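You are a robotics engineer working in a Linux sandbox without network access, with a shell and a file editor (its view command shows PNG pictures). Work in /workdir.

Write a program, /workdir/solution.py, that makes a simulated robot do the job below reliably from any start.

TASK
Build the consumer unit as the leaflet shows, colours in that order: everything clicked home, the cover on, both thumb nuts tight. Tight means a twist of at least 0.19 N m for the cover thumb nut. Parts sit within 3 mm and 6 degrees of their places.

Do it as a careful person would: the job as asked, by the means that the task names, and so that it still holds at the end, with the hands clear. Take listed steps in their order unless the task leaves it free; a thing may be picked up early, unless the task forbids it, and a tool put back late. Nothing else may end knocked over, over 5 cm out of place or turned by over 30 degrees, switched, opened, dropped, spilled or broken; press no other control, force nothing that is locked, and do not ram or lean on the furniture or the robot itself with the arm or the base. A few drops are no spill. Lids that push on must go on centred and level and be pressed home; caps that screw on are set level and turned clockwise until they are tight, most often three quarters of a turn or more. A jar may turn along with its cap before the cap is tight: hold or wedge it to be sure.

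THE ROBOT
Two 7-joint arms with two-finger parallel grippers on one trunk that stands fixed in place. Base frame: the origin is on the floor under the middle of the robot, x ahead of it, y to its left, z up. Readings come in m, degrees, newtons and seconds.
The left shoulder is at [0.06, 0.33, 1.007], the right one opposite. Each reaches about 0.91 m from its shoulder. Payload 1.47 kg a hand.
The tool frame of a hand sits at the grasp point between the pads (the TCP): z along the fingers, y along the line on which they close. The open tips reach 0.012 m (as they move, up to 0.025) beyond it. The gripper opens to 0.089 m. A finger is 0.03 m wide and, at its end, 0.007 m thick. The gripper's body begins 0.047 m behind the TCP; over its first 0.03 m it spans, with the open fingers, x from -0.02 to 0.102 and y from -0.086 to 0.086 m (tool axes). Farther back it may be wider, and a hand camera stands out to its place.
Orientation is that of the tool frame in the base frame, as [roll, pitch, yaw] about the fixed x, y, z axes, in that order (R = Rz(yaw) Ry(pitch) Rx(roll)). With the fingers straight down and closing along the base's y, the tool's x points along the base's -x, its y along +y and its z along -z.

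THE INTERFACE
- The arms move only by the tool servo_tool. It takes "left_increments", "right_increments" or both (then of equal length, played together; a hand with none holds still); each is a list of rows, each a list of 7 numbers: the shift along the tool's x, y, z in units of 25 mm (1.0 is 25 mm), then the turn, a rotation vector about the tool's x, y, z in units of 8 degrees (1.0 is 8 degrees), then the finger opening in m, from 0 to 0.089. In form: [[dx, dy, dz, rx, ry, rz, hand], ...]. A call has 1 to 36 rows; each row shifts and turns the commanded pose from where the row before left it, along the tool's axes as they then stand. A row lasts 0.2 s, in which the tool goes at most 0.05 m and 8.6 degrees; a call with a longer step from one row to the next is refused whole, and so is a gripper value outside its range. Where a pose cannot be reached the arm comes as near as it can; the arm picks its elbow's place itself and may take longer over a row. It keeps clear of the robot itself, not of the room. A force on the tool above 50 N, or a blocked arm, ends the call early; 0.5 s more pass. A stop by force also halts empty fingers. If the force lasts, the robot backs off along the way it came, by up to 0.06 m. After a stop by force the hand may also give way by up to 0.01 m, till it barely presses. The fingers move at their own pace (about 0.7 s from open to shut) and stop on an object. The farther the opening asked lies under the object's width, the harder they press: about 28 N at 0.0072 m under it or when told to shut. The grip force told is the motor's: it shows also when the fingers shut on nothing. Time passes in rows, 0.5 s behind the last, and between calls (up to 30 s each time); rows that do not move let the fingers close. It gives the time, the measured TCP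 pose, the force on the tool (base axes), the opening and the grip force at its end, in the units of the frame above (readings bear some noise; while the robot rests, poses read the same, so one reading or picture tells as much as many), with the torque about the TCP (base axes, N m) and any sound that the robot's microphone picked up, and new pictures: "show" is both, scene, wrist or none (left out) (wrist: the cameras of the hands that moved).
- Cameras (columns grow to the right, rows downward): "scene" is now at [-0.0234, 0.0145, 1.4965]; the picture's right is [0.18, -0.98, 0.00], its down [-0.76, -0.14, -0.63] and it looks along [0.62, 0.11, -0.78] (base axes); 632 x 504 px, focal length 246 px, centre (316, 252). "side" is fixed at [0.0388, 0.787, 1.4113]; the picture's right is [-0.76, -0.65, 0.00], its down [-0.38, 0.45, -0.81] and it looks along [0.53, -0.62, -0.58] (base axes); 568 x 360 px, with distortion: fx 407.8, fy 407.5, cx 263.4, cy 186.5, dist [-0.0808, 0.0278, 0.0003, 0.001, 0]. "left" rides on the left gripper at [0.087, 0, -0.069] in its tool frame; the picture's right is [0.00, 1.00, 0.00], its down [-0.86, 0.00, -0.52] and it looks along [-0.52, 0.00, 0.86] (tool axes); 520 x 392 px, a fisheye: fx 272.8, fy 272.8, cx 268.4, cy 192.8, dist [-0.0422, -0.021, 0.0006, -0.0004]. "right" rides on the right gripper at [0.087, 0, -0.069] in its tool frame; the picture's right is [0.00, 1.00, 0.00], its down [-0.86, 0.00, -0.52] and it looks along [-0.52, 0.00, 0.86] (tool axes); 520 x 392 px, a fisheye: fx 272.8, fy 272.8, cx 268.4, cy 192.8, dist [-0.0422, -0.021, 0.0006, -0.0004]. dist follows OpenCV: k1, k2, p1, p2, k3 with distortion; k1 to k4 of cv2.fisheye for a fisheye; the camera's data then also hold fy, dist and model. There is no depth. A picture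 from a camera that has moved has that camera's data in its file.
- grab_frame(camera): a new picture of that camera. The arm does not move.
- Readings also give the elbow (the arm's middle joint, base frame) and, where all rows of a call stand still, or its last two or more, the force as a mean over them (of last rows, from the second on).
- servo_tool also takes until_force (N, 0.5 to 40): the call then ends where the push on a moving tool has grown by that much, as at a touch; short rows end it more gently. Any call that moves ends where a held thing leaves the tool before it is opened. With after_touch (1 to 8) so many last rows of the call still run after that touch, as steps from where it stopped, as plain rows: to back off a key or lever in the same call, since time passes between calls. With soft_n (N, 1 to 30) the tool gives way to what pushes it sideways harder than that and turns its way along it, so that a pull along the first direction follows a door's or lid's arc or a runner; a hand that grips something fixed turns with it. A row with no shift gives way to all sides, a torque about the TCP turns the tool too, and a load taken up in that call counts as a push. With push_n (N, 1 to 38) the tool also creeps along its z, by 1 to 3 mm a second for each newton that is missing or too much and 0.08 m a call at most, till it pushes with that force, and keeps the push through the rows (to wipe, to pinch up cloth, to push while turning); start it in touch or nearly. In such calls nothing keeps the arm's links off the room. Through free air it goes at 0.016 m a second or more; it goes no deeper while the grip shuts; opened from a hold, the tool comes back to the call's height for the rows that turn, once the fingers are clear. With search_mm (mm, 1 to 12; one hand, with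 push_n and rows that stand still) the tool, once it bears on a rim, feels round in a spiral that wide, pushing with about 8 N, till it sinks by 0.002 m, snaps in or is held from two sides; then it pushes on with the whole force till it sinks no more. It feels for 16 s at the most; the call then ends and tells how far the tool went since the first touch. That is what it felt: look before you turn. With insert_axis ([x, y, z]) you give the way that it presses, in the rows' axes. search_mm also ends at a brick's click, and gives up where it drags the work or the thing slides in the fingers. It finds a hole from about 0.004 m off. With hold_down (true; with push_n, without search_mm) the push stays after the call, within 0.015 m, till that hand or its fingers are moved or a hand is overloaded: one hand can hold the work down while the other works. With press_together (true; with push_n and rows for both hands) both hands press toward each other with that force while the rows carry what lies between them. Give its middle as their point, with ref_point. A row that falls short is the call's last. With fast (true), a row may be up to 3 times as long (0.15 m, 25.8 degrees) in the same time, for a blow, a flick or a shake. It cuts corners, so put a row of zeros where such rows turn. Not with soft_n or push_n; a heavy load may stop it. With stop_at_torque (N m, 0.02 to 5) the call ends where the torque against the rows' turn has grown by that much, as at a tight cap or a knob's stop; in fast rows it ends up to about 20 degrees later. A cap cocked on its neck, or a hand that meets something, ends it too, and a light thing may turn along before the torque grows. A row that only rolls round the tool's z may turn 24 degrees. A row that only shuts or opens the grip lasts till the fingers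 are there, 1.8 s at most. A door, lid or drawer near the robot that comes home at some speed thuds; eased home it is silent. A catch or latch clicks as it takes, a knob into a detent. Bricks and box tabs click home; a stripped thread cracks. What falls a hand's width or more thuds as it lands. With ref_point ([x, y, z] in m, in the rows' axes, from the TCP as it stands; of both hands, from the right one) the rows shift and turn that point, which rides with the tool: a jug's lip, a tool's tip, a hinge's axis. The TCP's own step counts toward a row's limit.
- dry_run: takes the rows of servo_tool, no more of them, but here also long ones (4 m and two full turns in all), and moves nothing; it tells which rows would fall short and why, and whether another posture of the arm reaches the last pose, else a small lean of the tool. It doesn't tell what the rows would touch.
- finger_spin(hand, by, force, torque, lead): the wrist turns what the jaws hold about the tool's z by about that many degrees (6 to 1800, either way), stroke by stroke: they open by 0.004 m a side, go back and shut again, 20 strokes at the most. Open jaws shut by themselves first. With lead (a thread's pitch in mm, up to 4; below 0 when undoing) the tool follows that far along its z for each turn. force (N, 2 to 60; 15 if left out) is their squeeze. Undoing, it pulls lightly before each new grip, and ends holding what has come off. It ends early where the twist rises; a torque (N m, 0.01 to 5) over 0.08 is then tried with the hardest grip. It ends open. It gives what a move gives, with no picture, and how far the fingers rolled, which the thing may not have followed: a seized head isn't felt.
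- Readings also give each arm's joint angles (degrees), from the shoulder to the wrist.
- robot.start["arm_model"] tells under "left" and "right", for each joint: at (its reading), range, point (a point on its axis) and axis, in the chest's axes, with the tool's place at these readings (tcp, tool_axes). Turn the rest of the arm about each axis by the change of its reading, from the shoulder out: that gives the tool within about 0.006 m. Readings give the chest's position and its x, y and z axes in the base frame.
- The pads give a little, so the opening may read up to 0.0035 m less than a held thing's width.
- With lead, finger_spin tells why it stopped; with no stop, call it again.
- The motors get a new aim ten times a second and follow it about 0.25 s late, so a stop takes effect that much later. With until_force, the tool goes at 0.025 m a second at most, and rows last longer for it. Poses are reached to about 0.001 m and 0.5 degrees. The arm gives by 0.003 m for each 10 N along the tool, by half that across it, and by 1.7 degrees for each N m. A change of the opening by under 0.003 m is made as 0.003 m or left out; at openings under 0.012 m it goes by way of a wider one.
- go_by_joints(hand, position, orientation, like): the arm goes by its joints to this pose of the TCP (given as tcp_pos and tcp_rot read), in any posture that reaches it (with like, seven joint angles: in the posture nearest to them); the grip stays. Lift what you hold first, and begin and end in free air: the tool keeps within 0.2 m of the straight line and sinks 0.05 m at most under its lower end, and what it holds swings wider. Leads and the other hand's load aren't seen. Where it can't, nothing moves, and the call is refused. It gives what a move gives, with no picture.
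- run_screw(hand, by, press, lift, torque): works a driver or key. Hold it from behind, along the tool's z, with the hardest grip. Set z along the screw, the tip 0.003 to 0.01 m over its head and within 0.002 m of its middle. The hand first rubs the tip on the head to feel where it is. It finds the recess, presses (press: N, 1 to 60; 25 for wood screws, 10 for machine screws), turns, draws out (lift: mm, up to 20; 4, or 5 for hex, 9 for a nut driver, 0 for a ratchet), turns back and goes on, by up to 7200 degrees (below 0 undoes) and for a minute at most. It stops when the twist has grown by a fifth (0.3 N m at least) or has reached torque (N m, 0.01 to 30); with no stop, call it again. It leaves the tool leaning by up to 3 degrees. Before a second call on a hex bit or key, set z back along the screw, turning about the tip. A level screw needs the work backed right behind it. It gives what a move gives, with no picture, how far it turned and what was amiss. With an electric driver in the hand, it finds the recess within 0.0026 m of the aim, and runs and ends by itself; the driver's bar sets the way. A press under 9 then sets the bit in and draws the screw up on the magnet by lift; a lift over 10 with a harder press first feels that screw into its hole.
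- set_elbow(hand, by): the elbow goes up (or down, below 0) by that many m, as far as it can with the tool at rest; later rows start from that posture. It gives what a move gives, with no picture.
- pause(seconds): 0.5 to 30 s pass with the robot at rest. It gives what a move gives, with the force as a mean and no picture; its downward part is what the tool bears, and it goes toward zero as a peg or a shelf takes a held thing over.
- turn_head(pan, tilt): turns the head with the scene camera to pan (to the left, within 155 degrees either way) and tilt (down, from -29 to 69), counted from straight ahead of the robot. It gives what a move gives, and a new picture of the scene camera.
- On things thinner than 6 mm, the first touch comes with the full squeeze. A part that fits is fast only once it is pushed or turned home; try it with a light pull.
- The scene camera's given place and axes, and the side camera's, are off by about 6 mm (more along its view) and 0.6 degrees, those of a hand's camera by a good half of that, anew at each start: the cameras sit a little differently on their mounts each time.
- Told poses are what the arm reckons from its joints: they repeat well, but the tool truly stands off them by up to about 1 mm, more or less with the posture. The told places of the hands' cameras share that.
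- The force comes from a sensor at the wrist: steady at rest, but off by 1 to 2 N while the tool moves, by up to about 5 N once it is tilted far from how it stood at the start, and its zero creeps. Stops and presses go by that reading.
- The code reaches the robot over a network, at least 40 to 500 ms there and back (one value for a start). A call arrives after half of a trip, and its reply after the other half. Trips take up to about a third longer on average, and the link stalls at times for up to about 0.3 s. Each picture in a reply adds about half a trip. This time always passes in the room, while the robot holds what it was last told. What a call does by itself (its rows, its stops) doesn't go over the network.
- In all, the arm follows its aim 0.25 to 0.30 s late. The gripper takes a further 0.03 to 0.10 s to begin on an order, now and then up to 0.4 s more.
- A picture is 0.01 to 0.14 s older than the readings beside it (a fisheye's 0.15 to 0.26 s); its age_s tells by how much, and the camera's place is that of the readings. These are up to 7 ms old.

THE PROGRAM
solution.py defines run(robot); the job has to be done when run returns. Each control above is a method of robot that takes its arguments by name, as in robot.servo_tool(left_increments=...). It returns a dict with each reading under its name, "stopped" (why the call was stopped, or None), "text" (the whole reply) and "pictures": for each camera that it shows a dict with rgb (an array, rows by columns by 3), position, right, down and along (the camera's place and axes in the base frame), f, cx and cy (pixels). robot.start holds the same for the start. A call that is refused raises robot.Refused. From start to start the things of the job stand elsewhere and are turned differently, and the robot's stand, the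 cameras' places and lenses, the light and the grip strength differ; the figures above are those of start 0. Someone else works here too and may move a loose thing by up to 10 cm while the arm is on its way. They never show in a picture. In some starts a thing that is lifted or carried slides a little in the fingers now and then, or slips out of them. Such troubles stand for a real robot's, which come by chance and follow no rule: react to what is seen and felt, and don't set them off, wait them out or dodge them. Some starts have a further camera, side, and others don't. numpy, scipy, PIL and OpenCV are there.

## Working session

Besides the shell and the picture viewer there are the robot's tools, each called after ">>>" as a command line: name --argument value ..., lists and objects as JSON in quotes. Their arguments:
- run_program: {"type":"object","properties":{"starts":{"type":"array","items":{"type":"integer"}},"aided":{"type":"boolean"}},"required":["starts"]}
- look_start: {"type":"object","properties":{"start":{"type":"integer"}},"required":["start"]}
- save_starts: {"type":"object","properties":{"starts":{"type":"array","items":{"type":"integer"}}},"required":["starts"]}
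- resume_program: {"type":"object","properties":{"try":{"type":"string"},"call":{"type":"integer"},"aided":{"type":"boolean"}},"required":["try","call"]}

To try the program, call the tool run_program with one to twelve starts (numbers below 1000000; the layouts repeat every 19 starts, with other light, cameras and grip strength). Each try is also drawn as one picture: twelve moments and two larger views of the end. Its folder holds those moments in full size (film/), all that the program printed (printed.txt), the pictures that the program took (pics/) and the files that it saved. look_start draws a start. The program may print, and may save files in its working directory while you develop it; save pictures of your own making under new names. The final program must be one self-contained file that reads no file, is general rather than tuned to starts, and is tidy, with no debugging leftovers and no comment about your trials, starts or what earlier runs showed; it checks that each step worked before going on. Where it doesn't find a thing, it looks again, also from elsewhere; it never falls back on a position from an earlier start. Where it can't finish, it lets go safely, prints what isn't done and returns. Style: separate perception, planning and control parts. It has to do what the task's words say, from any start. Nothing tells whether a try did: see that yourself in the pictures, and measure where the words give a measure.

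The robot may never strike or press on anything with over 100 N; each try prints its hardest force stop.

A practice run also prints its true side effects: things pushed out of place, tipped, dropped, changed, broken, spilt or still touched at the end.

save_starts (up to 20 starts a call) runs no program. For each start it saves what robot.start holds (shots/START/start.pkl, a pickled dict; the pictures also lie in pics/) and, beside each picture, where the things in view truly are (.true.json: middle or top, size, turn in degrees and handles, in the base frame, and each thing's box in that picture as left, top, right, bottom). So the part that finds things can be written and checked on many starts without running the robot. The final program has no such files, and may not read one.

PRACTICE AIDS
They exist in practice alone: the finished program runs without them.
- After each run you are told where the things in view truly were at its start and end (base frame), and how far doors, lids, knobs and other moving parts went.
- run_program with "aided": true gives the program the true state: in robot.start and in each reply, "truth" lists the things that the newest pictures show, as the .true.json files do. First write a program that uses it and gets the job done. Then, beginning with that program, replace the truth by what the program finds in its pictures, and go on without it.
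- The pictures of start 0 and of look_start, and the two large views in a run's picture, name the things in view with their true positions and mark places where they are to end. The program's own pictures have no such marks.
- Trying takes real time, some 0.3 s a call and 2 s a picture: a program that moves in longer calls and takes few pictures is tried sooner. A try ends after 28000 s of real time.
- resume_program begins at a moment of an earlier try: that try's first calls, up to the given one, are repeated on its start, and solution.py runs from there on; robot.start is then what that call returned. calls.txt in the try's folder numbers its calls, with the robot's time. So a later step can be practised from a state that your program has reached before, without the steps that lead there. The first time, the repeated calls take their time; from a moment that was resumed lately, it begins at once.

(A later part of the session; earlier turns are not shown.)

```bash
cd /workdir && cat dev/lib.py dev/base.py dev/kin.py dev/e9.py; cat /tmp/t5.py
```

```text
import sys, glob, pickle, time, re, os
_src = ''.join(open(f).read() for f in sorted(glob.glob('/workdir/src/*.py')))
open('/tmp/built.py', 'w').write(_src)
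exec(compile(_src, '/tmp/built.py', 'exec'))
np.set_printoptions(precision=2, suppress=True, linewidth=200)
def load(s, path=None):
    S = pickle.load(open(path or f'/workdir/data/s{s}.pkl', 'rb'))
    cams = {h: Camera([d for d in S if d['hand'] == h]) for h in ('left', 'right') if any(d['hand'] == h for d in S)}
    V = []
    for d in S:
        if d['hand'] not in cams: continue
        v = View(cams[d['hand']], d, d['gap'] * 1000); v.raw = d['rgb']; v.hand = d['hand']; v.tag = d['tag']; V.append(v)
    return cams, V
def truth(s):
    out = []; cur = None
    for l in open('/workdir/data/all.txt'):
        if l.startswith('=='): cur = int(l.split()[-1]); continue
        if cur == s % 19:
            m = re.match(r'\s*(.*?) (\[.*?\]) (\[.*?\]) (\S+) (\S+)', l)
            out.append((m[1], np.array(eval(m[2])) * 1000, float(m[4]), float(m[5])))
    return out
def overlay(v, things, sc=2, fingers=True):
    raw = v.raw if hasattr(v, 'raw') else np.clip(v.rgb * 220, 0, 255).astype(np.uint8)
    im = cv2.resize(raw[:, :, ::-1], None, fx=sc, fy=sc, interpolation=cv2.INTER_CUBIC).copy()
    if fingers:
        cs, _ = cv2.findContours(cv2.resize(v.clear, None, fx=sc, fy=sc).astype(np.uint8), cv2.RETR_LIST, cv2.CHAIN_APPROX_NONE); cv2.drawContours(im, cs, -1, (0, 255, 255), 1)
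    for t in things:
        c = Contour(v, t, [o for o in things if o is not t])
        if not len(c.points): continue
        for u, k in zip((c.project(t.pose)[0] + 0.5) * sc - 0.5, c.contrasting):
            cv2.circle(im, (int(u[0] * 16), int(u[1] * 16)), 10, (255, 0, 255) if k else (255, 255, 0), -1, cv2.LINE_AA, 4)
    return im
def sheet(ims, cols, fn):
    H = max(i.shape[0] for i in ims); W = max(i.shape[1] for i in ims)
    m = np.zeros((H * -(-len(ims) // cols), W * min(cols, len(ims)), 3), np.uint8)
    for j, i in enumerate(ims): m[j // cols * H:j // cols * H + i.shape[0], j % cols * W:j % cols * W + i.shape[1]] = i
    cv2.imwrite(fn, m)
KINDS = {k.name: k for k in list(globals().values()) if isinstance(k, Kind)}
def scene(s, views=True):
    T, m, tb = pickle.load(open(f'/workdir/data/scene{s}.pkl', 'rb')); sc = Scene(); sc.table = tb
    for t, (n, p) in zip((sc.base, sc.leaflet, *sc.parts), T): t.pose = p
    if not views: return sc
    cams, V = load(s)
    for h in cams: cams[h].mount = m[h]
    return sc, V
import numpy as np, cv2, pickle, time
from scipy.spatial.transform import Rotation as Rot

def rpy(a): return Rot.from_euler('xyz', a, degrees=True).as_matrix()
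def to_rpy(R): return Rot.from_matrix(R).as_euler('xyz', degrees=True)
def Rz(a): return Rot.from_euler('z', a, degrees=True).as_matrix()
def Ry(a): return Rot.from_euler('y', a, degrees=True).as_matrix()
def Rx(a): return Rot.from_euler('x', a, degrees=True).as_matrix()
DOWN = rpy([180, 0, 180])
CAM_P = np.array([0.087, 0, -0.069])
CAM_R = np.array([[0, 1, 0], [-0.8558, 0, -0.5173], [-0.5173, 0, 0.8558]]).T

class Arm:
    def __init__(s, robot, side):
        s.robot, s.side = robot, side
        s.last = robot.start
        s.grip = 0.089
    def pose(s):
        return np.array(s.last[s.side + '_tcp_pos']), rpy(s.last[s.side + '_tcp_rot'])
    def rows(s, p0, R0, p1, R1, grip, step=0.04, turn=8.0):
        rv = Rot.from_matrix(R0.T @ R1).as_rotvec(degrees=True)
        n = int(max(1, np.ceil(np.linalg.norm(p1 - p0) / step), np.ceil(np.linalg.norm(rv) / turn)))
        out = []
        R = R0
        for i in range(n):
            out.append([*(R.T @ (p1 - p0) / n / 0.025), *(rv / n / 8), grip])
            R = R @ Rot.from_rotvec(rv / n, degrees=True).as_matrix()
        return [[float(v) for v in r] for r in out]
    def servo(s, rows, **kw):
        s.last = s.robot.servo_tool(**{s.side + '_increments': rows}, **kw)
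        return s.last
    def move(s, p, R=None, grip=None, step=0.04, turn=8.0, **kw):
        p0, R0 = s.pose()
        if R is None: R = R0
        if grip is not None: s.grip = grip
        rows = s.rows(p0, R0, np.array(p, float), R, s.grip, step, turn)
        for i in range(0, len(rows), 36):
            r = s.servo(rows[i:i + 36], **kw)
            if r['stopped']: print('stopped', r['stopped']); break
        p1, R1 = s.pose()
        e = np.linalg.norm(p1 - p); a = np.degrees(Rot.from_matrix(R1.T @ R).magnitude())
        if e > 0.003 or a > 1.5: print(s.side, 'miss', np.round(p1 - p, 4), round(a, 1), r['text'][:300])
        return r
    def look(s, campos, target, yaw=0.0):
        """camera at campos looking at target, tool x roughly to -x turned by yaw"""
        al = np.array(target, float) - campos; al /= np.linalg.norm(al)
        right = Rz(yaw) @ np.array([0, 1., 0]); right -= al * (right @ al); right /= np.linalg.norm(right)
        Rc = np.array([right, np.cross(al, right), al]).T
        R = Rc @ CAM_R.T
        u, _, vt = np.linalg.svd(R); R = u @ vt
        return np.array(campos) - R @ CAM_P, R

class Chain:
    def __init__(s, model, chest):
        s.q0 = np.radians(model['at']); s.lim = np.radians(model['range'])
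        s.pt = np.array(model['point']) + chest
        s.ax = np.array(model['axis'], float); s.ax /= np.linalg.norm(s.ax, axis=1)[:, None]
        s.p0 = np.array(model['tcp']) + chest
        u, _, vt = np.linalg.svd(np.array(model['tool_axes']).T); s.R0 = u @ vt
        s.K = np.array([[[0, -a[2], a[1]], [a[2], 0, -a[0]], [-a[1], a[0], 0]] for a in s.ax])
    def fk(s, q):
        q = np.atleast_2d(q); n = len(q)
        R = np.tile(np.eye(3), (n, 1, 1)); t = np.zeros((n, 3)); P = []; A = []
        for i in range(7):
            P.append(R @ s.pt[i] + t); A.append(R @ s.ax[i])
            d = (q[:, i] - s.q0[i])[:, None, None]
            Ri = np.eye(3) + np.sin(d) * s.K[i] + (1 - np.cos(d)) * (s.K[i] @ s.K[i])
            R = R @ Ri; t = P[-1] - R @ s.pt[i]
        return R @ s.p0 + t, R @ s.R0, np.stack(P, 1), np.stack(A, 1)
    def ik(s, p, R, q, iters=60):
        q = np.array(np.broadcast_to(q, (len(p), 7)))
        for it in range(iters):
            pp, RR, P, A = s.fk(q)
            e = np.concatenate([p - pp, 0.2 * Rot.from_matrix(R @ RR.transpose(0, 2, 1)).as_rotvec()], 1)
            J = np.concatenate([np.cross(A, pp[:, None] - P), 0.2 * A], 2).transpose(0, 2, 1)
            H = J @ J.transpose(0, 2, 1) + 3e-4 * np.eye(6)
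            dq = (J.transpose(0, 2, 1) @ np.linalg.solve(H, e[..., None]))[..., 0]
            dq *= np.minimum(1, 0.4 / (np.abs(dq).max(1, keepdims=True) + 1e-9))
            q = np.clip(q + dq, s.lim[:, 0] + 0.03, s.lim[:, 1] - 0.03)
        return q, np.linalg.norm(e, axis=1)

class Bot:
    def __init__(s, robot, model=None):
        s.robot = robot; s.last = robot.start; s.shots = []
        model = robot.start.get('arm_model') or MODEL
        if 'left_tcp_pos' not in s.last: s.last = robot.pause(seconds=0.5)
        s.cmd = {h: s.pose(h) for h in ('left', 'right')}
        s.chain = {h: Chain(model[h], np.array([0, 0, 1.007])) for h in ('left', 'right')}
        s.grip = {h: s.last[h + '_finger_gap'] for h in ('left', 'right')}
    def pose(s, h): return np.array(s.last[h + '_tcp_pos']), rpy(s.last[h + '_tcp_rot'])
    def q(s, h): return np.radians(s.last[h + '_joint angles'])
    def solve(s, h, p, R):
        c = s.chain[h]; sg = -1 if h == 'left' else 1
        az = np.degrees(np.arctan2(p[1] - c.pt[0][1], p[0] - c.pt[0][0]))
        seeds = np.radians([[sg * (az + b * 0.5), 30, -sg * b, 80, 0, 60, j7] for b in (0, -30, 30) for j7 in (-120, 0, 120)])
        q, e = c.ik(np.tile(p, (len(seeds), 1)), np.tile(R, (len(seeds), 1, 1)), seeds)
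        d = np.degrees(q)
        cost = e * 1e4 + (np.abs(d[:, 2]) + np.abs(d[:, 4])) / 100 + np.maximum(np.abs(d[:, 6]) - 150, 0) / 10
        k = cost.argmin()
        return q[k], e[k]
    def go(s, h, p, R):
        q, e = s.solve(h, np.array(p, float), R)
        if e > 0.001: print('unreachable', h, p, e); return None
        try:
            s.last = s.robot.go_by_joints(hand=h, position=[float(v) for v in p], orientation=[float(v) for v in to_rpy(R)], like=[float(v) for v in np.degrees(q)])
        except s.robot.Refused as ex:
            print('refused', ex); return None
        s.cmd[h] = (np.array(p, float), R)
        if s.last['stopped']: print('go', h, s.last['stopped'])
        return s.last
    def servo(s, h, rows, **kw):
        s.last = s.robot.servo_tool(**{h + '_increments': rows}, **kw)
        if s.last['stopped'] or 'push_n' in kw: s.cmd[h] = s.pose(h)
        return s.last
    def move(s, h, p, R=None, grip=None, step=0.04, turn=8.0, **kw):
        p0, R0 = s.cmd[h]
        if R is None: R = R0
        s.cmd[h] = (np.array(p, float), R)
        if grip is not None: s.grip[h] = grip
        rows = Arm.rows(None, p0, R0, np.array(p, float), R, min(0.089, s.grip[h]), step, turn)
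        for i in range(0, len(rows), 36):
            r = s.servo(h, rows[i:i + 36], **kw)
            if r['stopped']: break
        return r
    def hand(s, h, g):
        s.grip[h] = g
        return s.servo(h, [[0, 0, 0, 0, 0, 0, g]])
    def snap(s, h, tag=''):
        r = s.robot.grab_frame(camera=h); d = dict(r['pictures'][h]); d['tcp'] = s.pose(h) if h in s.chain else None
        d['hand'] = h; d['tag'] = tag; d['gap'] = s.last.get(h + '_finger_gap'); d['truth'] = r.get('truth')
        s.shots.append(d); return d
    def view(s, h, target, dist, yaw, tilt=0.0, tag=''):
        R = Rz(yaw) @ Ry(tilt) @ DOWN
        p = np.array(target) - dist * (R @ CAM_R[:, 2]) - R @ CAM_P
        if s.go(h, p, R) is None: return None
        s.last = s.robot.pause(seconds=0.5)
        return s.snap(h, tag)
    def say(s, h, tag):
        r = s.last
        extra = [l for l in r['text'].split('\n') if l and not l.startswith(('clock', 'left_', 'right_', 'chest', 'head pan', 'left joints', 'right joints'))]
        print(tag, 't', r['clock'], r[h + '_tcp_pos'], r[h + '_tcp_rot'], 'F', r[h + '_ft_force'], 'T', r[h + '_torque'], 'gap', r[h + '_finger_gap'], r[h + '_finger_force'], (r['stopped'] or '')[:60], [e[:200] for e in extra if e != r['stopped']])
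    def save(s): pickle.dump(s.shots, open('shots.pkl', 'wb'))

UP = np.array([0, 0, 1.])
def tip(g): return 0.012 + np.sqrt(0.055 ** 2 - (g / 2 - 0.008) ** 2) - 0.0411
B0 = np.array([0.69535, 0.13561, 0.74]); BR = Rz(-89.87)
def W(x, y, z): return B0 + BR @ np.array([x, y, z]) * 1e-3

MODEL = {'left': {'at': [52.0, -19.24, -14.32, 114.02, -4.69, 84.68, -140.91], 'range': [[-175.0, 175.0], [-116.0, 118.0], [-175.0, 175.0], [-3.0, 181.0], [-175.0, 175.0], [-95.0, 178.0], [-175.0, 175.0]], 'point': [[0.06, 0.33, 0.0], [0.06, 0.33, 0.0], [0.0005, 0.4061, 0.2766], [0.0403, 0.3762, 0.2934], [0.3154, 0.1626, 0.3386], [0.3154, 0.1626, 0.3386], [0.3745, 0.1149, 0.2416]], 'axis': [[0.0, 0.0, -1.0], [0.788, 0.6157, 0.0], [0.2029, -0.2597, -0.9441], [0.6197, 0.7806, -0.0815], [-0.7751, 0.625, 0.0926], [0.6277, 0.7785, -0.0002], [0.0, 0.0002, 1.0]], 'slides': [False, False, False, False, False, False, False], 'tcp': [0.3745, 0.1149, 0.0918], 'tool_axes': [[-1.0, -0.0037, 0.0], [-0.0037, 1.0, -0.0002], [0.0, -0.0002, -1.0]]}, 'right': {'at': [80.76, -31.8, -47.48, 121.67, -23.14, 81.79, -138.49], 'range': [[-175.0, 175.0], [-116.0, 118.0], [-175.0, 175.0], [-3.0, 181.0], [-175.0, 175.0], [-95.0, 178.0], [-175.0, 175.0]], 'point': [[0.06, -0.33, 0.0], [0.06, -0.33, 0.0], [0.0352, -0.4824, 0.249], [0.0782, -0.4589, 0.2677], [0.3602, -0.2506, 0.2893], [0.3602, -0.2506, 0.2893], [0.4172, -0.2004, 0.1923]], 'axis': [[0.0, 0.0, 1.0], [-0.987, 0.1605, 0.0], [-0.0846, -0.5202, 0.8499], [-0.5665, 0.7268, 0.3884], [0.7421, 0.6549, -0.143], [-0.6617, 0.7497, -0.0006], [0.0002, -0.0006, -1.0]], 'slides': [False, False, False, False, False, False, False], 'tcp': [0.4172, -0.2005, 0.0425], 'tool_axes': [[-1.0, 0.0014, -0.0002], [0.0014, 1.0, -0.0006], [0.0002, -0.0006, -1.0]]}}
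def run(robot):
    b = Bot(robot)
    park = {'left': [0.36, 0.40, 1.05], 'right': [0.36, -0.40, 1.05]}
    for h in ('left', 'right'):
        b.go(h, park[h], Rz(180) @ DOWN); b.hand(h, 0.0)
    views = {'left': [(0.55, 0.47), (0.74, 0.42), (0.74, 0.14), (0.55, 0.27), (0.55, 0.07)], 'right': [(0.55, -0.43), (0.74, -0.38), (0.74, -0.14), (0.55, -0.25), (0.55, -0.07)]}
    for h in ('left', 'right'):
        for x, y in views[h]:
            b.view(h, [x, y, 0.74], 0.33, 180, 31, 'survey')
        if h == 'left': cal = [([0.68, 0.12, 0.74], 0.27, 90, 0), ([0.68, 0.10, 0.74], 0.27, -90, 0), ([0.68, 0.12, 0.74], 0.27, -35, 0)]
        else: cal = [([0.67, 0.06, 0.74], 0.27, 75, -5), ([0.66, 0.03, 0.74], 0.27, -100, 20), ([0.67, 0.08, 0.74], 0.28, -10, 0)]
        for tg, d, yaw, tilt in cal: b.view(h, tg, d, yaw, tilt, 'cal')
        b.go(h, park[h], Rz(180) @ DOWN)
    b.save()
exec(open('dev/lib.py').read())
for s in map(int,sys.argv[1:]):
    t=time.time(); cams,V=load(s); sc=Scene(); ok=sc.find_base(V[:5]),sc.calibrate(V); t1=time.time()-t; sc.find_missing(V); T=truth(s); line=[]
    for th in sc.parts:
        k=th.kind
        if th.pose is None: line.append(f'{k.name} NONE'); continue
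        d=min(np.linalg.norm(x[1][:2]-th.centre[:2]) for x in T if k.name in x[0])
        if d>2.2 and not(k in(NUT,BLANK) and d>40): line.append(f'{k.name} {d:.1f}')
    tb=sc.table
    print(s,round(t1),round(time.time()-t),ok,sc.level,sc.base.pose[:2,3],None if sc.leaflet.pose is None else sc.leaflet.pose[:2,3].round(),tb.min(0),tb.max(0),line,flush=True)
    pickle.dump(([(x.kind.name,x.pose) for x in (sc.base,sc.leaflet,*sc.parts)],{h:cams[h].mount for h in cams},sc.table),open(f'data/scene{s}.pkl','wb'))
```

View /workdir/start0/pics/000_scene.png

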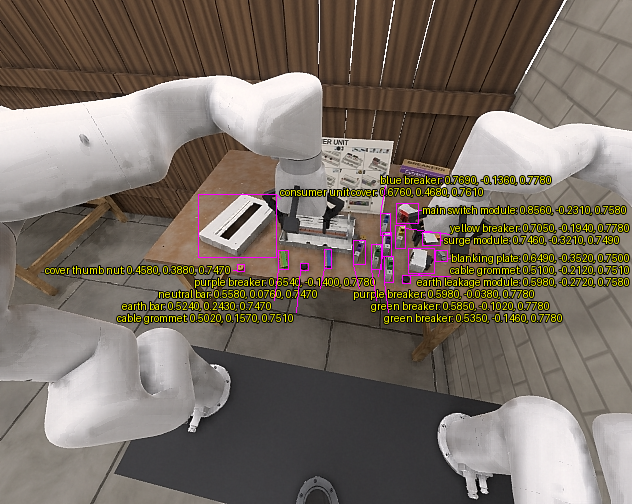

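```bash
cd /workdir && ls v | head -80; ls runs | tr '\n' ' '; sed -n 1,22p data/all.txt; cat dev/e5.py dev/e6.py dev/e7.py dev/e8.py | head -150
```

```text
a.png
a0.png
a1.png
a2.png
b.png
side0.png
side12.png
side18.png
side6.png
002_start1 003_start0 004_start1 004_start2 004_start3 004_start4 004_start5 004_start6 005_start0 006_start0 007_start0 008_start0 009_start0 010_start0 011_start0 012_start0 012_start1 012_start2 012_start3 012_start4 012_start5 012_start6 012_start7 012_start8 012_start9 013_start10 013_start11 013_start12 013_start13 013_start14 013_start15 013_start16 013_start17 013_start18 == start 0
   blanking plate [0.649, -0.352, 0.75] [0.017, 0.052, 0.02] 117.0 0 [0.74, 0.76] 
   blue breaker [0.769, -0.136, 0.778] [0.018, 0.082, 0.077] -99.0 0 [0.74, 0.817] 
   cable grommet [0.502, 0.157, 0.751] [0.027, 0.027, 0.022] 69.0 0 [0.74, 0.762] 
   cable grommet [0.51, -0.212, 0.751] [0.027, 0.027, 0.022] -174.0 0 [0.74, 0.762] 
   consumer unit cover [0.676, 0.468, 0.761] [0.29, 0.19, 0.042] -16.0 0 [0.74, 0.782] 
   cover thumb nut [0.458, 0.388, 0.747] [0.023, 0.023, 0.014] 21.0 0 [0.74, 0.754] 
   earth bar [0.524, 0.243, 0.747] [0.08, 0.014, 0.024] -156.0 90 [0.74, 0.754] 
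   earth leakage module [0.598, -0.272, 0.758] [0.036, 0.082, 0.077] -102.0 90 [0.74, 0.775] 
   green breaker [0.535, -0.146, 0.778] [0.018, 0.082, 0.077] -89.0 0 [0.74, 0.817] 
   green breaker [0.585, -0.102, 0.778] [0.018, 0.082, 0.077] -95.0 0 [0.74, 0.817] 
   main switch module [0.856, -0.231, 0.758] [0.036, 0.082, 0.077] 140.0 90 [0.74, 0.775] 
   neutral bar [0.558, 0.076, 0.747] [0.08, 0.014, 0.024] -169.0 90 [0.74, 0.754] 
   purple breaker [0.598, -0.038, 0.778] [0.018, 0.082, 0.077] -103.0 0 [0.74, 0.817] 
   purple breaker [0.654, -0.14, 0.778] [0.018, 0.082, 0.077] -91.0 0 [0.74, 0.817] 
   surge module [0.746, -0.321, 0.749] [0.018, 0.082, 0.068] -78.0 90 [0.74, 0.758] 
   yellow breaker [0.705, -0.194, 0.778] [0.018, 0.082, 0.077] -99.0 0 [0.74, 0.817] 
== start 1
   blanking plate [0.742, -0.432, 0.75] [0.017, 0.052, 0.02] -39.0 0 [0.74, 0.76] 
   blue breaker [0.808, -0.198, 0.778] [0.018, 0.082, 0.077] -109.0 0 [0.74, 0.817] 
   cable grommet [0.721, -0.211, 0.751] [0.027, 0.027, 0.022] -102.0 0 [0.74, 0.762] 
   cable grommet [0.749, -0.348, 0.751] [0.027, 0.027, 0.022] -109.0 0 [0.74, 0.762] 
def run(robot):
    b = Bot(robot); h = 'left'
    b.go('right', [0.40, -0.40, 1.0], Rz(-60) @ DOWN)
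    R = Rz(-90) @ DOWN
    b.go(h, [0.50, 0.33, 0.80], R)
    for g in (0.089, 0.07, 0.045, 0.02):
        b.hand(h, g)
        b.move(h, [0.50, 0.33, 0.74 + tip(g) + 0.004], R); b.say(h, 'above')
        b.move(h, [0.50, 0.33, 0.74 + tip(g) - 0.004], R, step=0.0007, until_force=3); b.say(h, 'touch %.4f' % (0.74 + tip(g)))
        b.move(h, [0.50, 0.33, 0.79], R)
    # grommet
    g = np.array([0.5026, 0.1574, 0.74 + 0.009 + tip(0.027)])
    b.hand(h, 0.045); b.go(h, g + 0.05 * UP, R); b.move(h, g, R); b.say(h, 'at'); b.snap(h, 'pre')
    b.hand(h, 0.019); b.say(h, 'grip'); b.move(h, g + 0.08 * UP, R); b.snap(h, 'held')
    t = W(-30, -75, 7.6 + 9) + tip(0.027) * UP
    b.move(h, t + 0.08 * UP, R); b.move(h, t + 0.004 * UP, R); b.move(h, t + 0.003 * UP, R); b.say(h, 'over'); b.snap(h, 'over')
    for k in range(8):
        b.move(h, t - 0.016 * UP, R, step=0.001, until_force=5); b.say(h, 'push')
        if 'click' in b.last['text']: break
    b.last = b.servo(h, [[0, 0, 0, 0, 0, 0, 0.019]] * 10, push_n=30); b.say(h, 'push30')
    b.hand(h, 0.04); b.say(h, 'open'); b.move(h, t + 0.1 * UP, R); b.snap(h, 'after')
    # breaker
    Rb = Rz(-103); c = np.array([0.598, -0.038, 0.74])
    G = Rz(0) @ DOWN
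    g = c + Rb @ np.array([0.007, 0, 0.0505 + tip(0.045)])
    b.hand(h, 0.06); b.go(h, g + 0.07 * UP, Rb @ G); b.move(h, g, Rb @ G); b.snap(h, 'pre')
    b.hand(h, 0.036); b.say(h, 'grip'); b.move(h, g + 0.1 * UP); b.snap(h, 'held')
    t = W(-18 + 7, -12, 13 + 50.5) + tip(0.045) * UP; R = BR @ G
    b.move(h, t + 0.08 * UP, R); b.move(h, t + 0.018 * UP, R); b.move(h, t + 0.016 * UP, R); b.say(h, 'over'); b.snap(h, 'over')
    for k in range(8):
        b.move(h, t - 0.012 * UP, R, step=0.001, until_force=5); b.say(h, 'push')
        if 'click' in b.last['text']: break
    b.last = b.servo(h, [[0, 0, 0, 0, 0, 0, 0.036]] * 10, push_n=30); b.say(h, 'push30')
    b.hand(h, 0.06); b.say(h, 'open'); b.move(h, t + 0.1 * UP, R); b.snap(h, 'after')
    b.save()
def run(robot):
    b = Bot(robot); h = 'left'
    b.go('right', [0.40, -0.40, 1.0], Rz(-60) @ DOWN)
    R = Rz(-90) @ DOWN
    def probe(t, R, offs, z0, z1, F):
        for dx, dy in offs:
            o = BR @ np.array([dx, dy, 0]) * 1e-3
            b.move(h, t + o + z0 * UP, R); b.move(h, t + o + z0 * UP, R)
            p0 = b.pose(h)[0]
            r = b.move(h, t + o + z1 * UP, R, step=0.001, until_force=F)
            print((dx, dy), 'start', np.round(BR.T @ (p0 - t) * 1e3, 1), 'end', np.round(BR.T @ (b.pose(h)[0] - t) * 1e3, 1), np.round(BR.T @ r[h + '_ft_force'], 1), [l for l in r['text'].split('\n') if 'heard' in l])
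            p = b.pose(h)[0]; b.move(h, [p[0], p[1], t[2] + z0], R)
    R = Rz(0) @ DOWN
    g = np.array([0.5026 + 0.005, 0.1574, 0.74 + 0.009 + tip(0.027)])
    b.hand(h, 0.045); b.go(h, g + 0.05 * UP, R); b.move(h, g, R)
    b.hand(h, 0.019); b.move(h, g + 0.08 * UP, R)
    t = W(-30, -70, 9.5) + tip(0.027) * UP
    b.move(h, t + 0.08 * UP, R); b.move(h, t + 0.012 * UP, R)
    probe(t, R, [(k, 0) for k in (4, 3, 2, 1, -4, -3, -2, -1)] + [(0, k) for k in (3, 2, 1, -2, -1, 0)], 0.011, -0.004, 4)
    b.move(h, t + 0.008 * UP, R)
    for F in (6, 10, 15, 20, 30):
        b.last = b.servo(h, [[0, 0, 0, 0, 0, 0, 0.019]] * 6, push_n=F); b.say(h, 'push%d %s' % (F, np.round(BR.T @ (b.pose(h)[0] - t) * 1e3, 1)))
    b.hand(h, 0.04); b.say(h, 'open'); b.move(h, t + 0.1 * UP, R); b.snap(h, 'after')
    Rb = Rz(-103); c = np.array([0.598, -0.0373, 0.74])
    G = Rz(0) @ DOWN
    g = c + Rb @ np.array([0.007, 0, 0.0505 + tip(0.045)])
    b.hand(h, 0.06); b.go(h, g + 0.07 * UP, Rb @ G); b.move(h, g, Rb @ G)
    b.hand(h, 0.036); b.say(h, 'grip'); b.move(h, g + 0.1 * UP)
    t = W(-18 + 7, -12, 14.5 + 50.5) + tip(0.045) * UP; R = BR @ G
    b.move(h, t + 0.08 * UP, R); b.move(h, t + 0.018 * UP, R)
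    probe(t, R, [(k, 0) for k in (6, 4, 3, 2, 1, -4, -3, -2, -1)] + [(0, k) for k in (4, 3, 2, 1, -4, -3, -2, -1, 0)], 0.016, -0.004, 4)
    b.move(h, t + 0.011 * UP, R)
    for F in (6, 10, 15, 20, 25, 30):
        b.last = b.servo(h, [[0, 0, 0, 0, 0, 0, 0.036]] * 6, push_n=F); b.say(h, 'push%d %s' % (F, np.round(BR.T @ (b.pose(h)[0] - t) * 1e3, 1)))
    b.hand(h, 0.06); b.say(h, 'open'); b.move(h, t + 0.1 * UP, R); b.snap(h, 'after')
    print([t for t in b.shots[-1]['truth'] if 'purple' in t['name'] or 'grommet' in t['name']])
    b.save()
def run(robot):
    b = Bot(robot); h = 'left'
    def tr(name):
        return [(t['centre'], t['yaw'], t['tilt'], t['foot_top_z']) for t in b.snap('scene')['truth'] if name in t['name']]
    b.go('right', [0.40, -0.40, 1.0], Rz(-60) @ DOWN)
    R = Rz(-90) @ DOWN
    b.go(h, [0.62, 0.33, 0.90], R)
    def P(tag): print(tag, np.round((b.pose(h)[0] - [0.62, 0.33, 0.9]) * 1e3, 1), b.last[h + '_tcp_rot'])
    P('go'); b.last = robot.pause(seconds=1); P('pause')
    for k in range(3):
        b.servo(h, [[0, 0.8, 0, 0, 0, 0, 0.089]]); P('+20'); b.last = robot.pause(seconds=1); P('pause')
        b.servo(h, [[0, -0.8, 0, 0, 0, 0, 0.089]]); P('0'); b.servo(h, [[0, 0, 0, 0, 0, 0, 0.089]] * 2); P('zero')
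    for k in range(4):
        b.servo(h, [[0, 0.012, 0, 0, 0, 0, 0.089]]); P('+0.3')
    C = Rz(-16.1); c = np.array([0.676, 0.4685, 0.74])
    G = Rz(180) @ DOWN; gp = np.array([0, -0.065, 0.012 + tip(0.06)])
    b.hand(h, 0.078); b.go(h, c + C @ gp + 0.07 * UP, C @ G); b.move(h, c + C @ gp, C @ G); b.say(h, 'at')
    b.hand(h, 0.05); b.say(h, 'grip'); b.move(h, c + C @ gp + 0.04 * UP, C @ G, step=0.01); b.last = robot.pause(seconds=1); b.say(h, 'lifted'); print(tr('unit cover')); b.snap(h, 'A1')
    C = Rz(-90); c = np.array([0.66, 0.47, 0.74])
    b.move(h, c + C @ gp + 0.04 * UP, C @ G, turn=5); b.move(h, c + C @ gp - 0.005 * UP, C @ G, step=0.003, until_force=4); b.say(h, 'down')
    b.hand(h, 0.078); b.move(h, c + C @ gp + 0.08 * UP); print(tr('unit cover'))
    G = Rz(-90) @ DOWN; gp = np.array([0.131, -0.006, 0.012 + tip(0.028)])
    b.hand(h, 0.046); b.go(h, c + C @ gp + 0.08 * UP, C @ G); b.move(h, c + C @ gp, C @ G); b.say(h, 'at')
    b.hand(h, 0.015); b.say(h, 'grip'); b.move(h, c + C @ gp + 0.12 * UP, C @ G, step=0.01); b.last = robot.pause(seconds=1); b.say(h, 'lifted'); print(tr('unit cover')); b.snap(h, 'A2')
    t = W(0, 0, 25) + BR @ gp
    b.move(h, t + 0.1 * UP, BR @ G, step=0.02); b.move(h, t + 0.03 * UP, BR @ G, step=0.01); b.say(h, 'over'); print(tr('unit cover')); b.snap(h, 'over')
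    b.move(h, t - 0.005 * UP, BR @ G, step=0.002, until_force=6); b.say(h, 'down'); print(t, tr('unit cover'))
    b.hand(h, 0.046); b.move(h, t + 0.08 * UP); print(tr('unit cover')); b.snap(h, 'on')
    b.save()
def run(robot):
    b = Bot(robot); h = 'left'
    def tr(name):
        return [(t['centre'], t['yaw'], t['tilt'], t['foot_top_z']) for t in b.snap('scene')['truth'] if name in t['name']]
    R = Rz(180) @ DOWN
    b.hand(h, 0.02); t = W(0, -60, 67) + tip(0.02) * UP
    b.go(h, t + 0.04 * UP, R); b.move(h, t - 0.004 * UP, R, step=0.002, until_force=4); b.say(h, 'touch %.4f' % t[2])
    b.servo(h, [[0, 0, 0, 0, 0, 0, 0.02]] * 8, push_n=25); b.say(h, 'push'); b.move(h, t + 0.06 * UP, R); print(tr('unit cover'))
    R = Rz(-120) @ DOWN
    g = np.array([0.4577, 0.3884, 0.74 + 0.004 + tip(0.023)])
    b.hand(h, 0.04); b.go(h, g + 0.12 * UP, R); b.move(h, g, R); b.hand(h, 0.015); b.say(h, 'grip'); b.move(h, g + 0.13 * UP, R); b.snap(h, 'held')
    t = W(-120, -72, 67 + 4) + tip(0.023) * UP; print('home', t)
    b.move(h, t + 0.05 * UP, R); b.move(h, t + 0.018 * UP, R); b.snap(h, 'over')
    b.move(h, t, R, step=0.001, until_force=3); b.say(h, 'touch'); print(tr('nut'))
    b.servo(h, [[0, 0, 0, 0, 0, 0, 0.015]] * 4, push_n=5); b.say(h, 'push')
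    for k in range(2):
        b.servo(h, [[0, 0, 0, 0, 0, 2.5, 0.015]] * 4, push_n=5); b.say(h, 'turn')
    b.snap(h, 'turned'); print(tr('nut'))
    for k in range(6):
        b.last = robot.finger_spin(hand=h, by=360, force=20, torque=0.25, lead=1.0); b.say(h, 'spin'); print(tr('nut'))
        if b.last['stopped']: break
    b.snap(h, 'done')
    b.save()
```

```bash
cd /workdir && cut -c1-260 runs/008_start0/printed.txt | head -70; echo; cut -c1-420 runs/010_start0/printed.txt | head -40; cut -c1-420 runs/011_start0/printed.txt | head -40
```

```text
above t 9.8 [0.5003, 0.3293, 0.7557] [180.0, 0.0, 90.3] F [0.2, 0.2, 0.1] T [-0.03, 0.02, 0.0] gap 0.0889 0.1 None []
touch 0.7520 t 12.2 [0.5, 0.3304, 0.7526] [180.0, 0.0, 90.3] F [0.1, -0.1, 0.3] T [-0.01, 0.02, 0.01] gap 0.0889 0.0 stopped in row 9 (left hand): the force on the tool changed by as much as was asked; the commanded pose now lies on the row's line, as far alon
above t 15.0 [0.5009, 0.3304, 0.7627] [180.0, 0.0, 89.8] F [0.3, 0.3, 0.1] T [-0.05, 0.04, 0.02] gap 0.07 0.0 None []
touch 0.7588 t 17.2 [0.5003, 0.3307, 0.7592] [180.0, 0.0, 89.8] F [0.0, 0.2, 0.4] T [-0.04, 0.0, 0.0] gap 0.07 0.1 stopped in row 8 (left hand): the force on the tool changed by as much as was asked; the commanded pose now lies on the row's line, as far along 
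above t 20.0 [0.5004, 0.3297, 0.7678] [-180.0, 0.0, 89.8] F [0.2, 0.1, -0.1] T [-0.03, 0.03, 0.0] gap 0.0448 0.1 None []
touch 0.7640 t 22.2 [0.5, 0.3295, 0.7637] [-180.0, 0.0, 89.8] F [0.1, 0.2, 0.3] T [-0.04, 0.01, 0.01] gap 0.0448 0.1 stopped in row 8 (left hand): the force on the tool changed by as much as was asked; the commanded pose now lies on the row's line, as far alon
above t 24.9 [0.4993, 0.3303, 0.7699] [179.9, 0.0, 89.8] F [0.2, 0.0, -0.1] T [-0.01, 0.03, 0.0] gap 0.0199 0.1 None []
touch 0.7659 t 27.1 [0.5001, 0.3299, 0.7655] [179.9, 0.0, 89.8] F [0.1, 0.1, 0.2] T [-0.02, 0.01, 0.0] gap 0.0199 0.1 stopped in row 8 (left hand): the force on the tool changed by as much as was asked; the commanded pose now lies on the row's line, as far alo
at t 32.9 [0.5025, 0.157, 0.775] [180.0, -0.1, 89.8] F [0.0, 0.3, -0.1] T [-0.04, 0.01, 0.01] gap 0.0448 0.1 None []
grip t 34.6 [0.5024, 0.1565, 0.7747] [180.0, -0.1, 89.8] F [0.0, 0.3, -0.2] T [-0.03, 0.01, 0.0] gap 0.0269 27.2 None []
over t 38.9 [0.6231, 0.1659, 0.7877] [179.6, -0.2, 90.1] F [7.5, 0.3, 3.4] T [-0.07, -0.08, 0.1] gap 0.0269 26.8 None []
push t 41.0 [0.6235, 0.166, 0.7848] [179.5, -0.2, 89.9] F [1.0, 0.0, 0.2] T [-0.03, 0.04, 0.01] gap 0.0269 27.1 stopped in row 7 (left hand): the force on the tool changed by as much as was asked; the commanded pose now lies on the row's line, as far along as 
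push t 42.8 [0.6238, 0.1658, 0.7839] [179.6, -0.2, 89.9] F [1.1, 0.3, 0.5] T [-0.05, 0.04, 0.0] gap 0.0269 27.0 stopped in row 6 (left hand): the force on the tool changed by as much as was asked; the commanded pose now lies on the row's line, as far along as 
push t 44.5 [0.6238, 0.1658, 0.7839] [179.6, -0.2, 89.9] F [1.1, 0.4, 0.5] T [-0.04, 0.03, 0.0] gap 0.0269 26.8 stopped in row 6 (left hand): the force on the tool changed by as much as was asked; the commanded pose now lies on the row's line, as far along as 
push t 46.3 [0.624, 0.1658, 0.7837] [-180.0, -0.1, 89.9] F [1.7, 0.3, 0.5] T [-0.03, 0.03, 0.0] gap 0.0269 27.1 stopped in row 6 (left hand): the force on the tool changed by as much as was asked; the commanded pose now lies on the row's line, as far along as 
push t 48.0 [0.624, 0.1658, 0.7837] [179.9, -0.1, 89.9] F [1.6, 0.5, 0.4] T [-0.05, 0.05, 0.0] gap 0.0269 26.4 stopped in row 6 (left hand): the force on the tool changed by as much as was asked; the commanded pose now lies on the row's line, as far along as t
push t 49.7 [0.624, 0.1657, 0.7837] [179.9, -0.1, 89.9] F [1.6, 0.4, 0.6] T [-0.03, 0.05, -0.01] gap 0.0269 27.2 stopped in row 6 (left hand): the force on the tool changed by as much as was asked; the commanded pose now lies on the row's line, as far along as
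push t 51.4 [0.624, 0.1657, 0.7837] [179.9, -0.1, 89.9] F [1.6, 0.4, 0.6] T [-0.03, 0.06, -0.01] gap 0.0269 27.3 stopped in row 6 (left hand): the force on the tool changed by as much as was asked; the commanded pose now lies on the row's line, as far along as
push t 53.1 [0.624, 0.1656, 0.7837] [179.9, -0.1, 89.9] F [1.7, 0.4, 0.5] T [-0.03, 0.05, -0.01] gap 0.0269 27.2 stopped in row 6 (left hand): the force on the tool changed by as much as was asked; the commanded pose now lies on the row's line, as far along as
push30 t 55.7 [0.6242, 0.1657, 0.7833] [-179.2, 0.0, 90.1] F [-11.9, 5.6, 30.3] T [0.02, 0.97, -0.19] gap 0.0269 27.7 None []
open t 57.6 [0.6247, 0.1659, 0.7832] [-179.0, 0.0, 90.1] F [2.9, 0.4, -0.3] T [-0.03, 0.01, 0.03] gap 0.0395 0.1 None []
grip t 63.8 [0.5959, -0.0434, 0.8142] [-179.9, 0.1, 77.1] F [0.7, 0.1, 0.0] T [-0.03, 0.1, 0.01] gap 0.0448 25.1 None []
over t 70.5 [0.6826, 0.1465, 0.8433] [180.0, -0.3, 90.5] F [0.4, 0.2, -1.1] T [-0.03, 0.07, 0.0] gap 0.0448 24.6 None []
push t 73.0 [0.6831, 0.1459, 0.8382] [180.0, -0.3, 90.5] F [0.6, 0.3, 0.0] T [-0.05, 0.06, 0.01] gap 0.0448 24.2 stopped in row 9 (left hand): the force on the tool changed by as much as was asked; the commanded pose now lies on the row's line, as far along as
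push t 74.7 [0.6831, 0.1459, 0.8381] [180.0, -0.3, 90.5] F [0.5, 0.4, 0.3] T [-0.04, 0.09, 0.0] gap 0.0448 24.8 stopped in row 6 (left hand): the force on the tool changed by as much as was asked; the commanded pose now lies on the row's line, as far along as 
push t 76.2 [0.6831, 0.1459, 0.838] [-180.0, -0.3, 90.2] F [0.3, 0.4, 0.4] T [-0.04, 0.09, -0.07] gap 0.0448 24.3 stopped in row 4 (left hand): the force on the tool changed by as much as was asked; the commanded pose now lies on the row's line, as far along a
push t 77.7 [0.6831, 0.1458, 0.838] [-180.0, -0.3, 90.3] F [0.3, 0.3, 0.4] T [-0.03, 0.08, -0.03] gap 0.0448 24.5 stopped in row 5 (left hand): the force on the tool changed by as much as was asked; the commanded pose now lies on the row's line, as far along a
push t 79.4 [0.6831, 0.1458, 0.838] [180.0, -0.3, 90.4] F [0.6, 0.5, 0.5] T [-0.05, 0.1, 0.0] gap 0.0448 24.7 stopped in row 5 (left hand): the force on the tool changed by as much as was asked; the commanded pose now lies on the row's line, as far along as th
push t 81.1 [0.683, 0.1461, 0.838] [180.0, 0.1, 90.1] F [0.6, 0.3, 0.2] T [-0.02, 0.06, 0.01] gap 0.0448 24.4 stopped in row 6 (left hand): the force on the tool changed by as much as was asked; the commanded pose now lies on the row's line, as far along as th
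push t 82.7 [0.6831, 0.1461, 0.838] [180.0, 0.1, 90.1] F [0.4, 0.4, 0.5] T [-0.02, 0.1, 0.0] gap 0.0448 24.4 stopped in row 5 (left hand): the force on the tool changed by as much as was asked; the commanded pose now lies on the row's line, as far along as the
push t 84.3 [0.6831, 0.1461, 0.838] [180.0, 0.1, 90.1] F [0.5, 0.5, 0.5] T [-0.03, 0.08, 0.02] gap 0.0448 25.0 stopped in row 5 (left hand): the force on the tool changed by as much as was asked; the commanded pose now lies on the row's line, as far along as t
push30 t 86.9 [0.6834, 0.1466, 0.8282] [180.0, 0.0, 90.2] F [-13.2, 4.9, 27.1] T [0.17, 0.4, 0.11] gap 0.0448 25.0 None ['heard: snap']
open t 89.2 [0.6833, 0.1467, 0.8282] [180.0, 0.1, 90.2] F [0.4, 0.3, 0.0] T [-0.05, 0.07, 0.0] gap 0.0605 0.0 None []

go [-0.1 -0.2  0.1] [-179.9, -0.1, 90.0]
pause [0.1 0.  0. ] [-179.9, -0.1, 89.9]
+20 [20.4  0.4  0.3] [-179.8, -0.1, 89.9]
pause [20.3  0.2  0.2] [-179.9, -0.1, 89.9]
0 [ 0.   0.  -0.1] [-180.0, -0.1, 89.9]
zero [ 0.2 -0.1 -0.2] [-179.9, -0.1, 89.9]
+20 [20.   0.  -0.1] [-179.8, -0.1, 89.9]
pause [19.9  0.  -0.3] [-179.9, -0.1, 89.9]
0 [0.  0.1 0. ] [-180.0, -0.1, 89.9]
zero [0.2 0.  0. ] [-179.9, -0.1, 89.9]
+20 [20.2  0.2 -0.1] [-179.8, -0.1, 89.9]
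pause [19.9  0.1 -0.3] [-179.9, -0.1, 89.9]
0 [-0.1 -0.1  0.3] [-179.9, -0.1, 89.9]
zero [ 0.2 -0.1  0.2] [-179.9, -0.1, 89.9]
+0.3 [ 0.1 -0.1  0.2] [-179.9, -0.1, 89.9]
+0.3 [ 0.2 -0.1  0.2] [-179.9, -0.1, 89.9]
+0.3 [1.  0.  0.1] [-179.9, -0.1, 89.9]
+0.3 [0.9 0.  0.1] [-179.9, -0.1, 89.9]
at t 30.5 [0.6582, 0.406, 0.7735] [-179.9, -0.1, -16.0] F [0.2, 0.2, 0.2] T [-0.03, 0.02, 0.01] gap 0.078 0.0  []
grip t 31.8 [0.6575, 0.4059, 0.7727] [180.0, -0.1, -16.0] F [-0.1, 0.8, 0.0] T [-0.07, 0.0, 0.01] gap 0.0595 25.3  []
lifted t 35.1 [0.6587, 0.4061, 0.8135] [-179.7, 0.0, -16.0] F [0.0, 0.2, -3.7] T [-0.25, 0.07, 0.0] gap 0.0595 24.9  []
[([0.677, 0.468, 0.802], -16.0, 0, [0.78, 0.824])]
down t 42.9 [0.5946, 0.4716, 0.7727] [179.9, 0.0, -90.4] F [-0.2, -0.2, -0.2] T [-0.08, 0.39, -0.02] gap 0.0592 25.9 stopped in row 16 (left hand): the force on the tool changed []
[([0.66, 0.47, 0.761], -91.0, 0, [0.74, 0.782])]
at t 50.2 [0.6536, 0.3399, 0.7778] [-179.6, 0.0, -0.2] F [0.4, 0.3, 0.2] T [-0.04, 0.05, 0.0] gap 0.0458 0.0  []
grip t 51.4 [0.6533, 0.34, 0.7774] [179.9, 0.0, -0.2] F [0.3, 0.7, -0.1] T [-0.29, 0.02, -0.04] gap 0.0273 27.8  []
lifted t 56.2 [0.6546, 0.3376, 0.8969] [-179.6, 0.1, 0.5] F [0.5, 0.2, -3.5] T [-0.49, 0.1, 0.0] gap 0.0273 28.3  []
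[([0.66, 0.469, 0.881], -90.0, 0, [0.859, 0.904])]
over t 62.8 [0.6887, 0.0056, 0.8335] [179.9, -0.3, 0.1] F [0.2, 0.3, -3.3] T [-0.49, 0.05, 0.0] gap 0.0273 27.8  []
[([0.695, 0.136, 0.817], -90.0, 0, [0.795, 0.838])]
down t 67.2 [0.6893, 0.0035, 0.804] [-179.8, -0.1, 0.5] F [0.9, 0.2, -2.4] T [-0.48, 0.0, -0.06] gap 0.0269 27.8 stopped in row 18 (left hand): the force on the tool changed []
[0.68964724 0.00459672 0.80257175] [([0.694, 0.134, 0.789], -90.0, 0, [0.766, 0.811])]
[([0.694, 0.134, 0.788], -90.0, 0, [0.766, 0.809])]
touch 0.8329 t 77.8 [0.6354, 0.1355, 0.8345] [-179.9, 0.1, -0.1] F [0.5, 0.6, 0.7] T [-0.1, 0.07, 0.01] gap 0.0196 0.1 stopped in row 23 (left hand): the force on the tool changed []
push t 80.0 [0.6371, 0.1349, 0.8342] [-179.8, -0.3, 0.0] F [-9.2, 3.9, 24.6] T [0.15, 0.4, 0.03] gap 0.0203 2.3  []
[([0.696, 0.134, 0.788], -90.0, 0, [0.766, 0.809])]
grip t 86.7 [0.4577, 0.3884, 0.7696] [-179.9, 0.0, 60.1] F [0.4, 0.3, 0.0] T [-0.05, 0.06, 0.0] gap 0.0231 27.2  []
home [0.62307791 0.25544633 0.83678852]
touch t 94.5 [0.6227, 0.2554, 0.8435] [-179.9, 0.0, 60.1] F [0.3, 0.3, 0.1] T [-0.1, 0.05, 0.01] gap 0.0231 27.4 stopped in row 13 (left hand): the force on the tool changed []
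[([0.623, 0.255, 0.821], 16.0, 0, [0.814, 0.828])]
push t 96.0 [0.6227, 0.2554, 0.8435] [180.0, 0.1, 60.2] F [-2.8, 0.8, 5.2] T [-0.11, 0.08, 0.03] gap 0.0231 27.8  []
turn t 97.5 [0.6226, 0.2557, 0.8432] [179.9, 0.1, -19.9] F [-2.1, 1.4, 5.4] T [-0.08, 0.14, 0.03] gap 0.0231 27.5  []
turn t 98.9 [0.6227, 0.2557, 0.843] [179.9, 0.2, -99.9] F [-2.0, 1.1, 5.3] T [-0.03, 0.15, 0.03] gap 0.0231 27.3  []
[([0.623, 0.255, 0.82], -144.0, 0, [0.813, 0.827])]
spin t 126.5 [0.623, 0.2559, 0.842] [179.7, 0.1, -100.0] F [0.3, 0.4, -0.2] T [-0.07, 0.05, 0.01] gap 0.0353 0.0  ['fingers rolled: 360.0', 'strokes: 4']
[([0.623, 0.255, 0.82], -145.0, 0, [0.813, 0.827])]
spin t 154.4 [0.6231, 0.2553, 0.8404] [179.5, 0.2, -100.1] F [0.4, 0.2, -0.2] T [-0.03, 0.06, 0.0] gap 0.0353 0.2  ['fingers rolled: 360.0', 'strokes: 4']
[([0.623, 0.255, 0.819], -145.0, 0, [0.812, 0.826])]
spin t 182.6 [0.6226, 0.256, 0.8394] [179.1, 0.4, -100.3] F [0.3, 0.1, -0.3] T [-0.02, 0.05, 0.0] gap 0.0353 0.1  ['fingers rolled: 360.0', 'strokes: 4']
[([0.623, 0.255, 0.818], -145.0, 0, [0.811, 0.825])]
spin t 210.5 [0.6236, 0.2562, 0.8382] [178.7, 0.5, -100.6] F [0.1, 0.4, -0.3] T [-0.06, 0.02, 0.01] gap 0.0353 0.0  ['fingers rolled: 360.0', 'strokes: 4']
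[([0.623, 0.255, 0.817], -146.0, 0, [0.81, 0.824])]
spin t 238.0 [0.6236, 0.2559, 0.8376] [178.3, 0.6, -100.8] F [0.2, 0.5, -0.3] T [-0.07, 0.02, 0.01] gap 0.0353 0.1  ['fingers rolled: 360.0', 'strokes: 4']
[([0.623, 0.255, 0.816], -146.0, 0, [0.809, 0.823])]
spin t 263.9 [0.6229, 0.2566, 0.8372] [179.2, 1.4, -77.9] F [0.1, 0.5, -0.5] T [-0.07, 0.01, 0.0] gap 0.0357 0.0 the twist at the wrist rose to the torque asked for ['fingers rolled: 206.0', 'strokes: 4', 'stopped: the twist at the wrist rose to the torque asked for']
[([0.623, 0.255, 0.816], 11.0, 0, [0.809, 0.823])]
```

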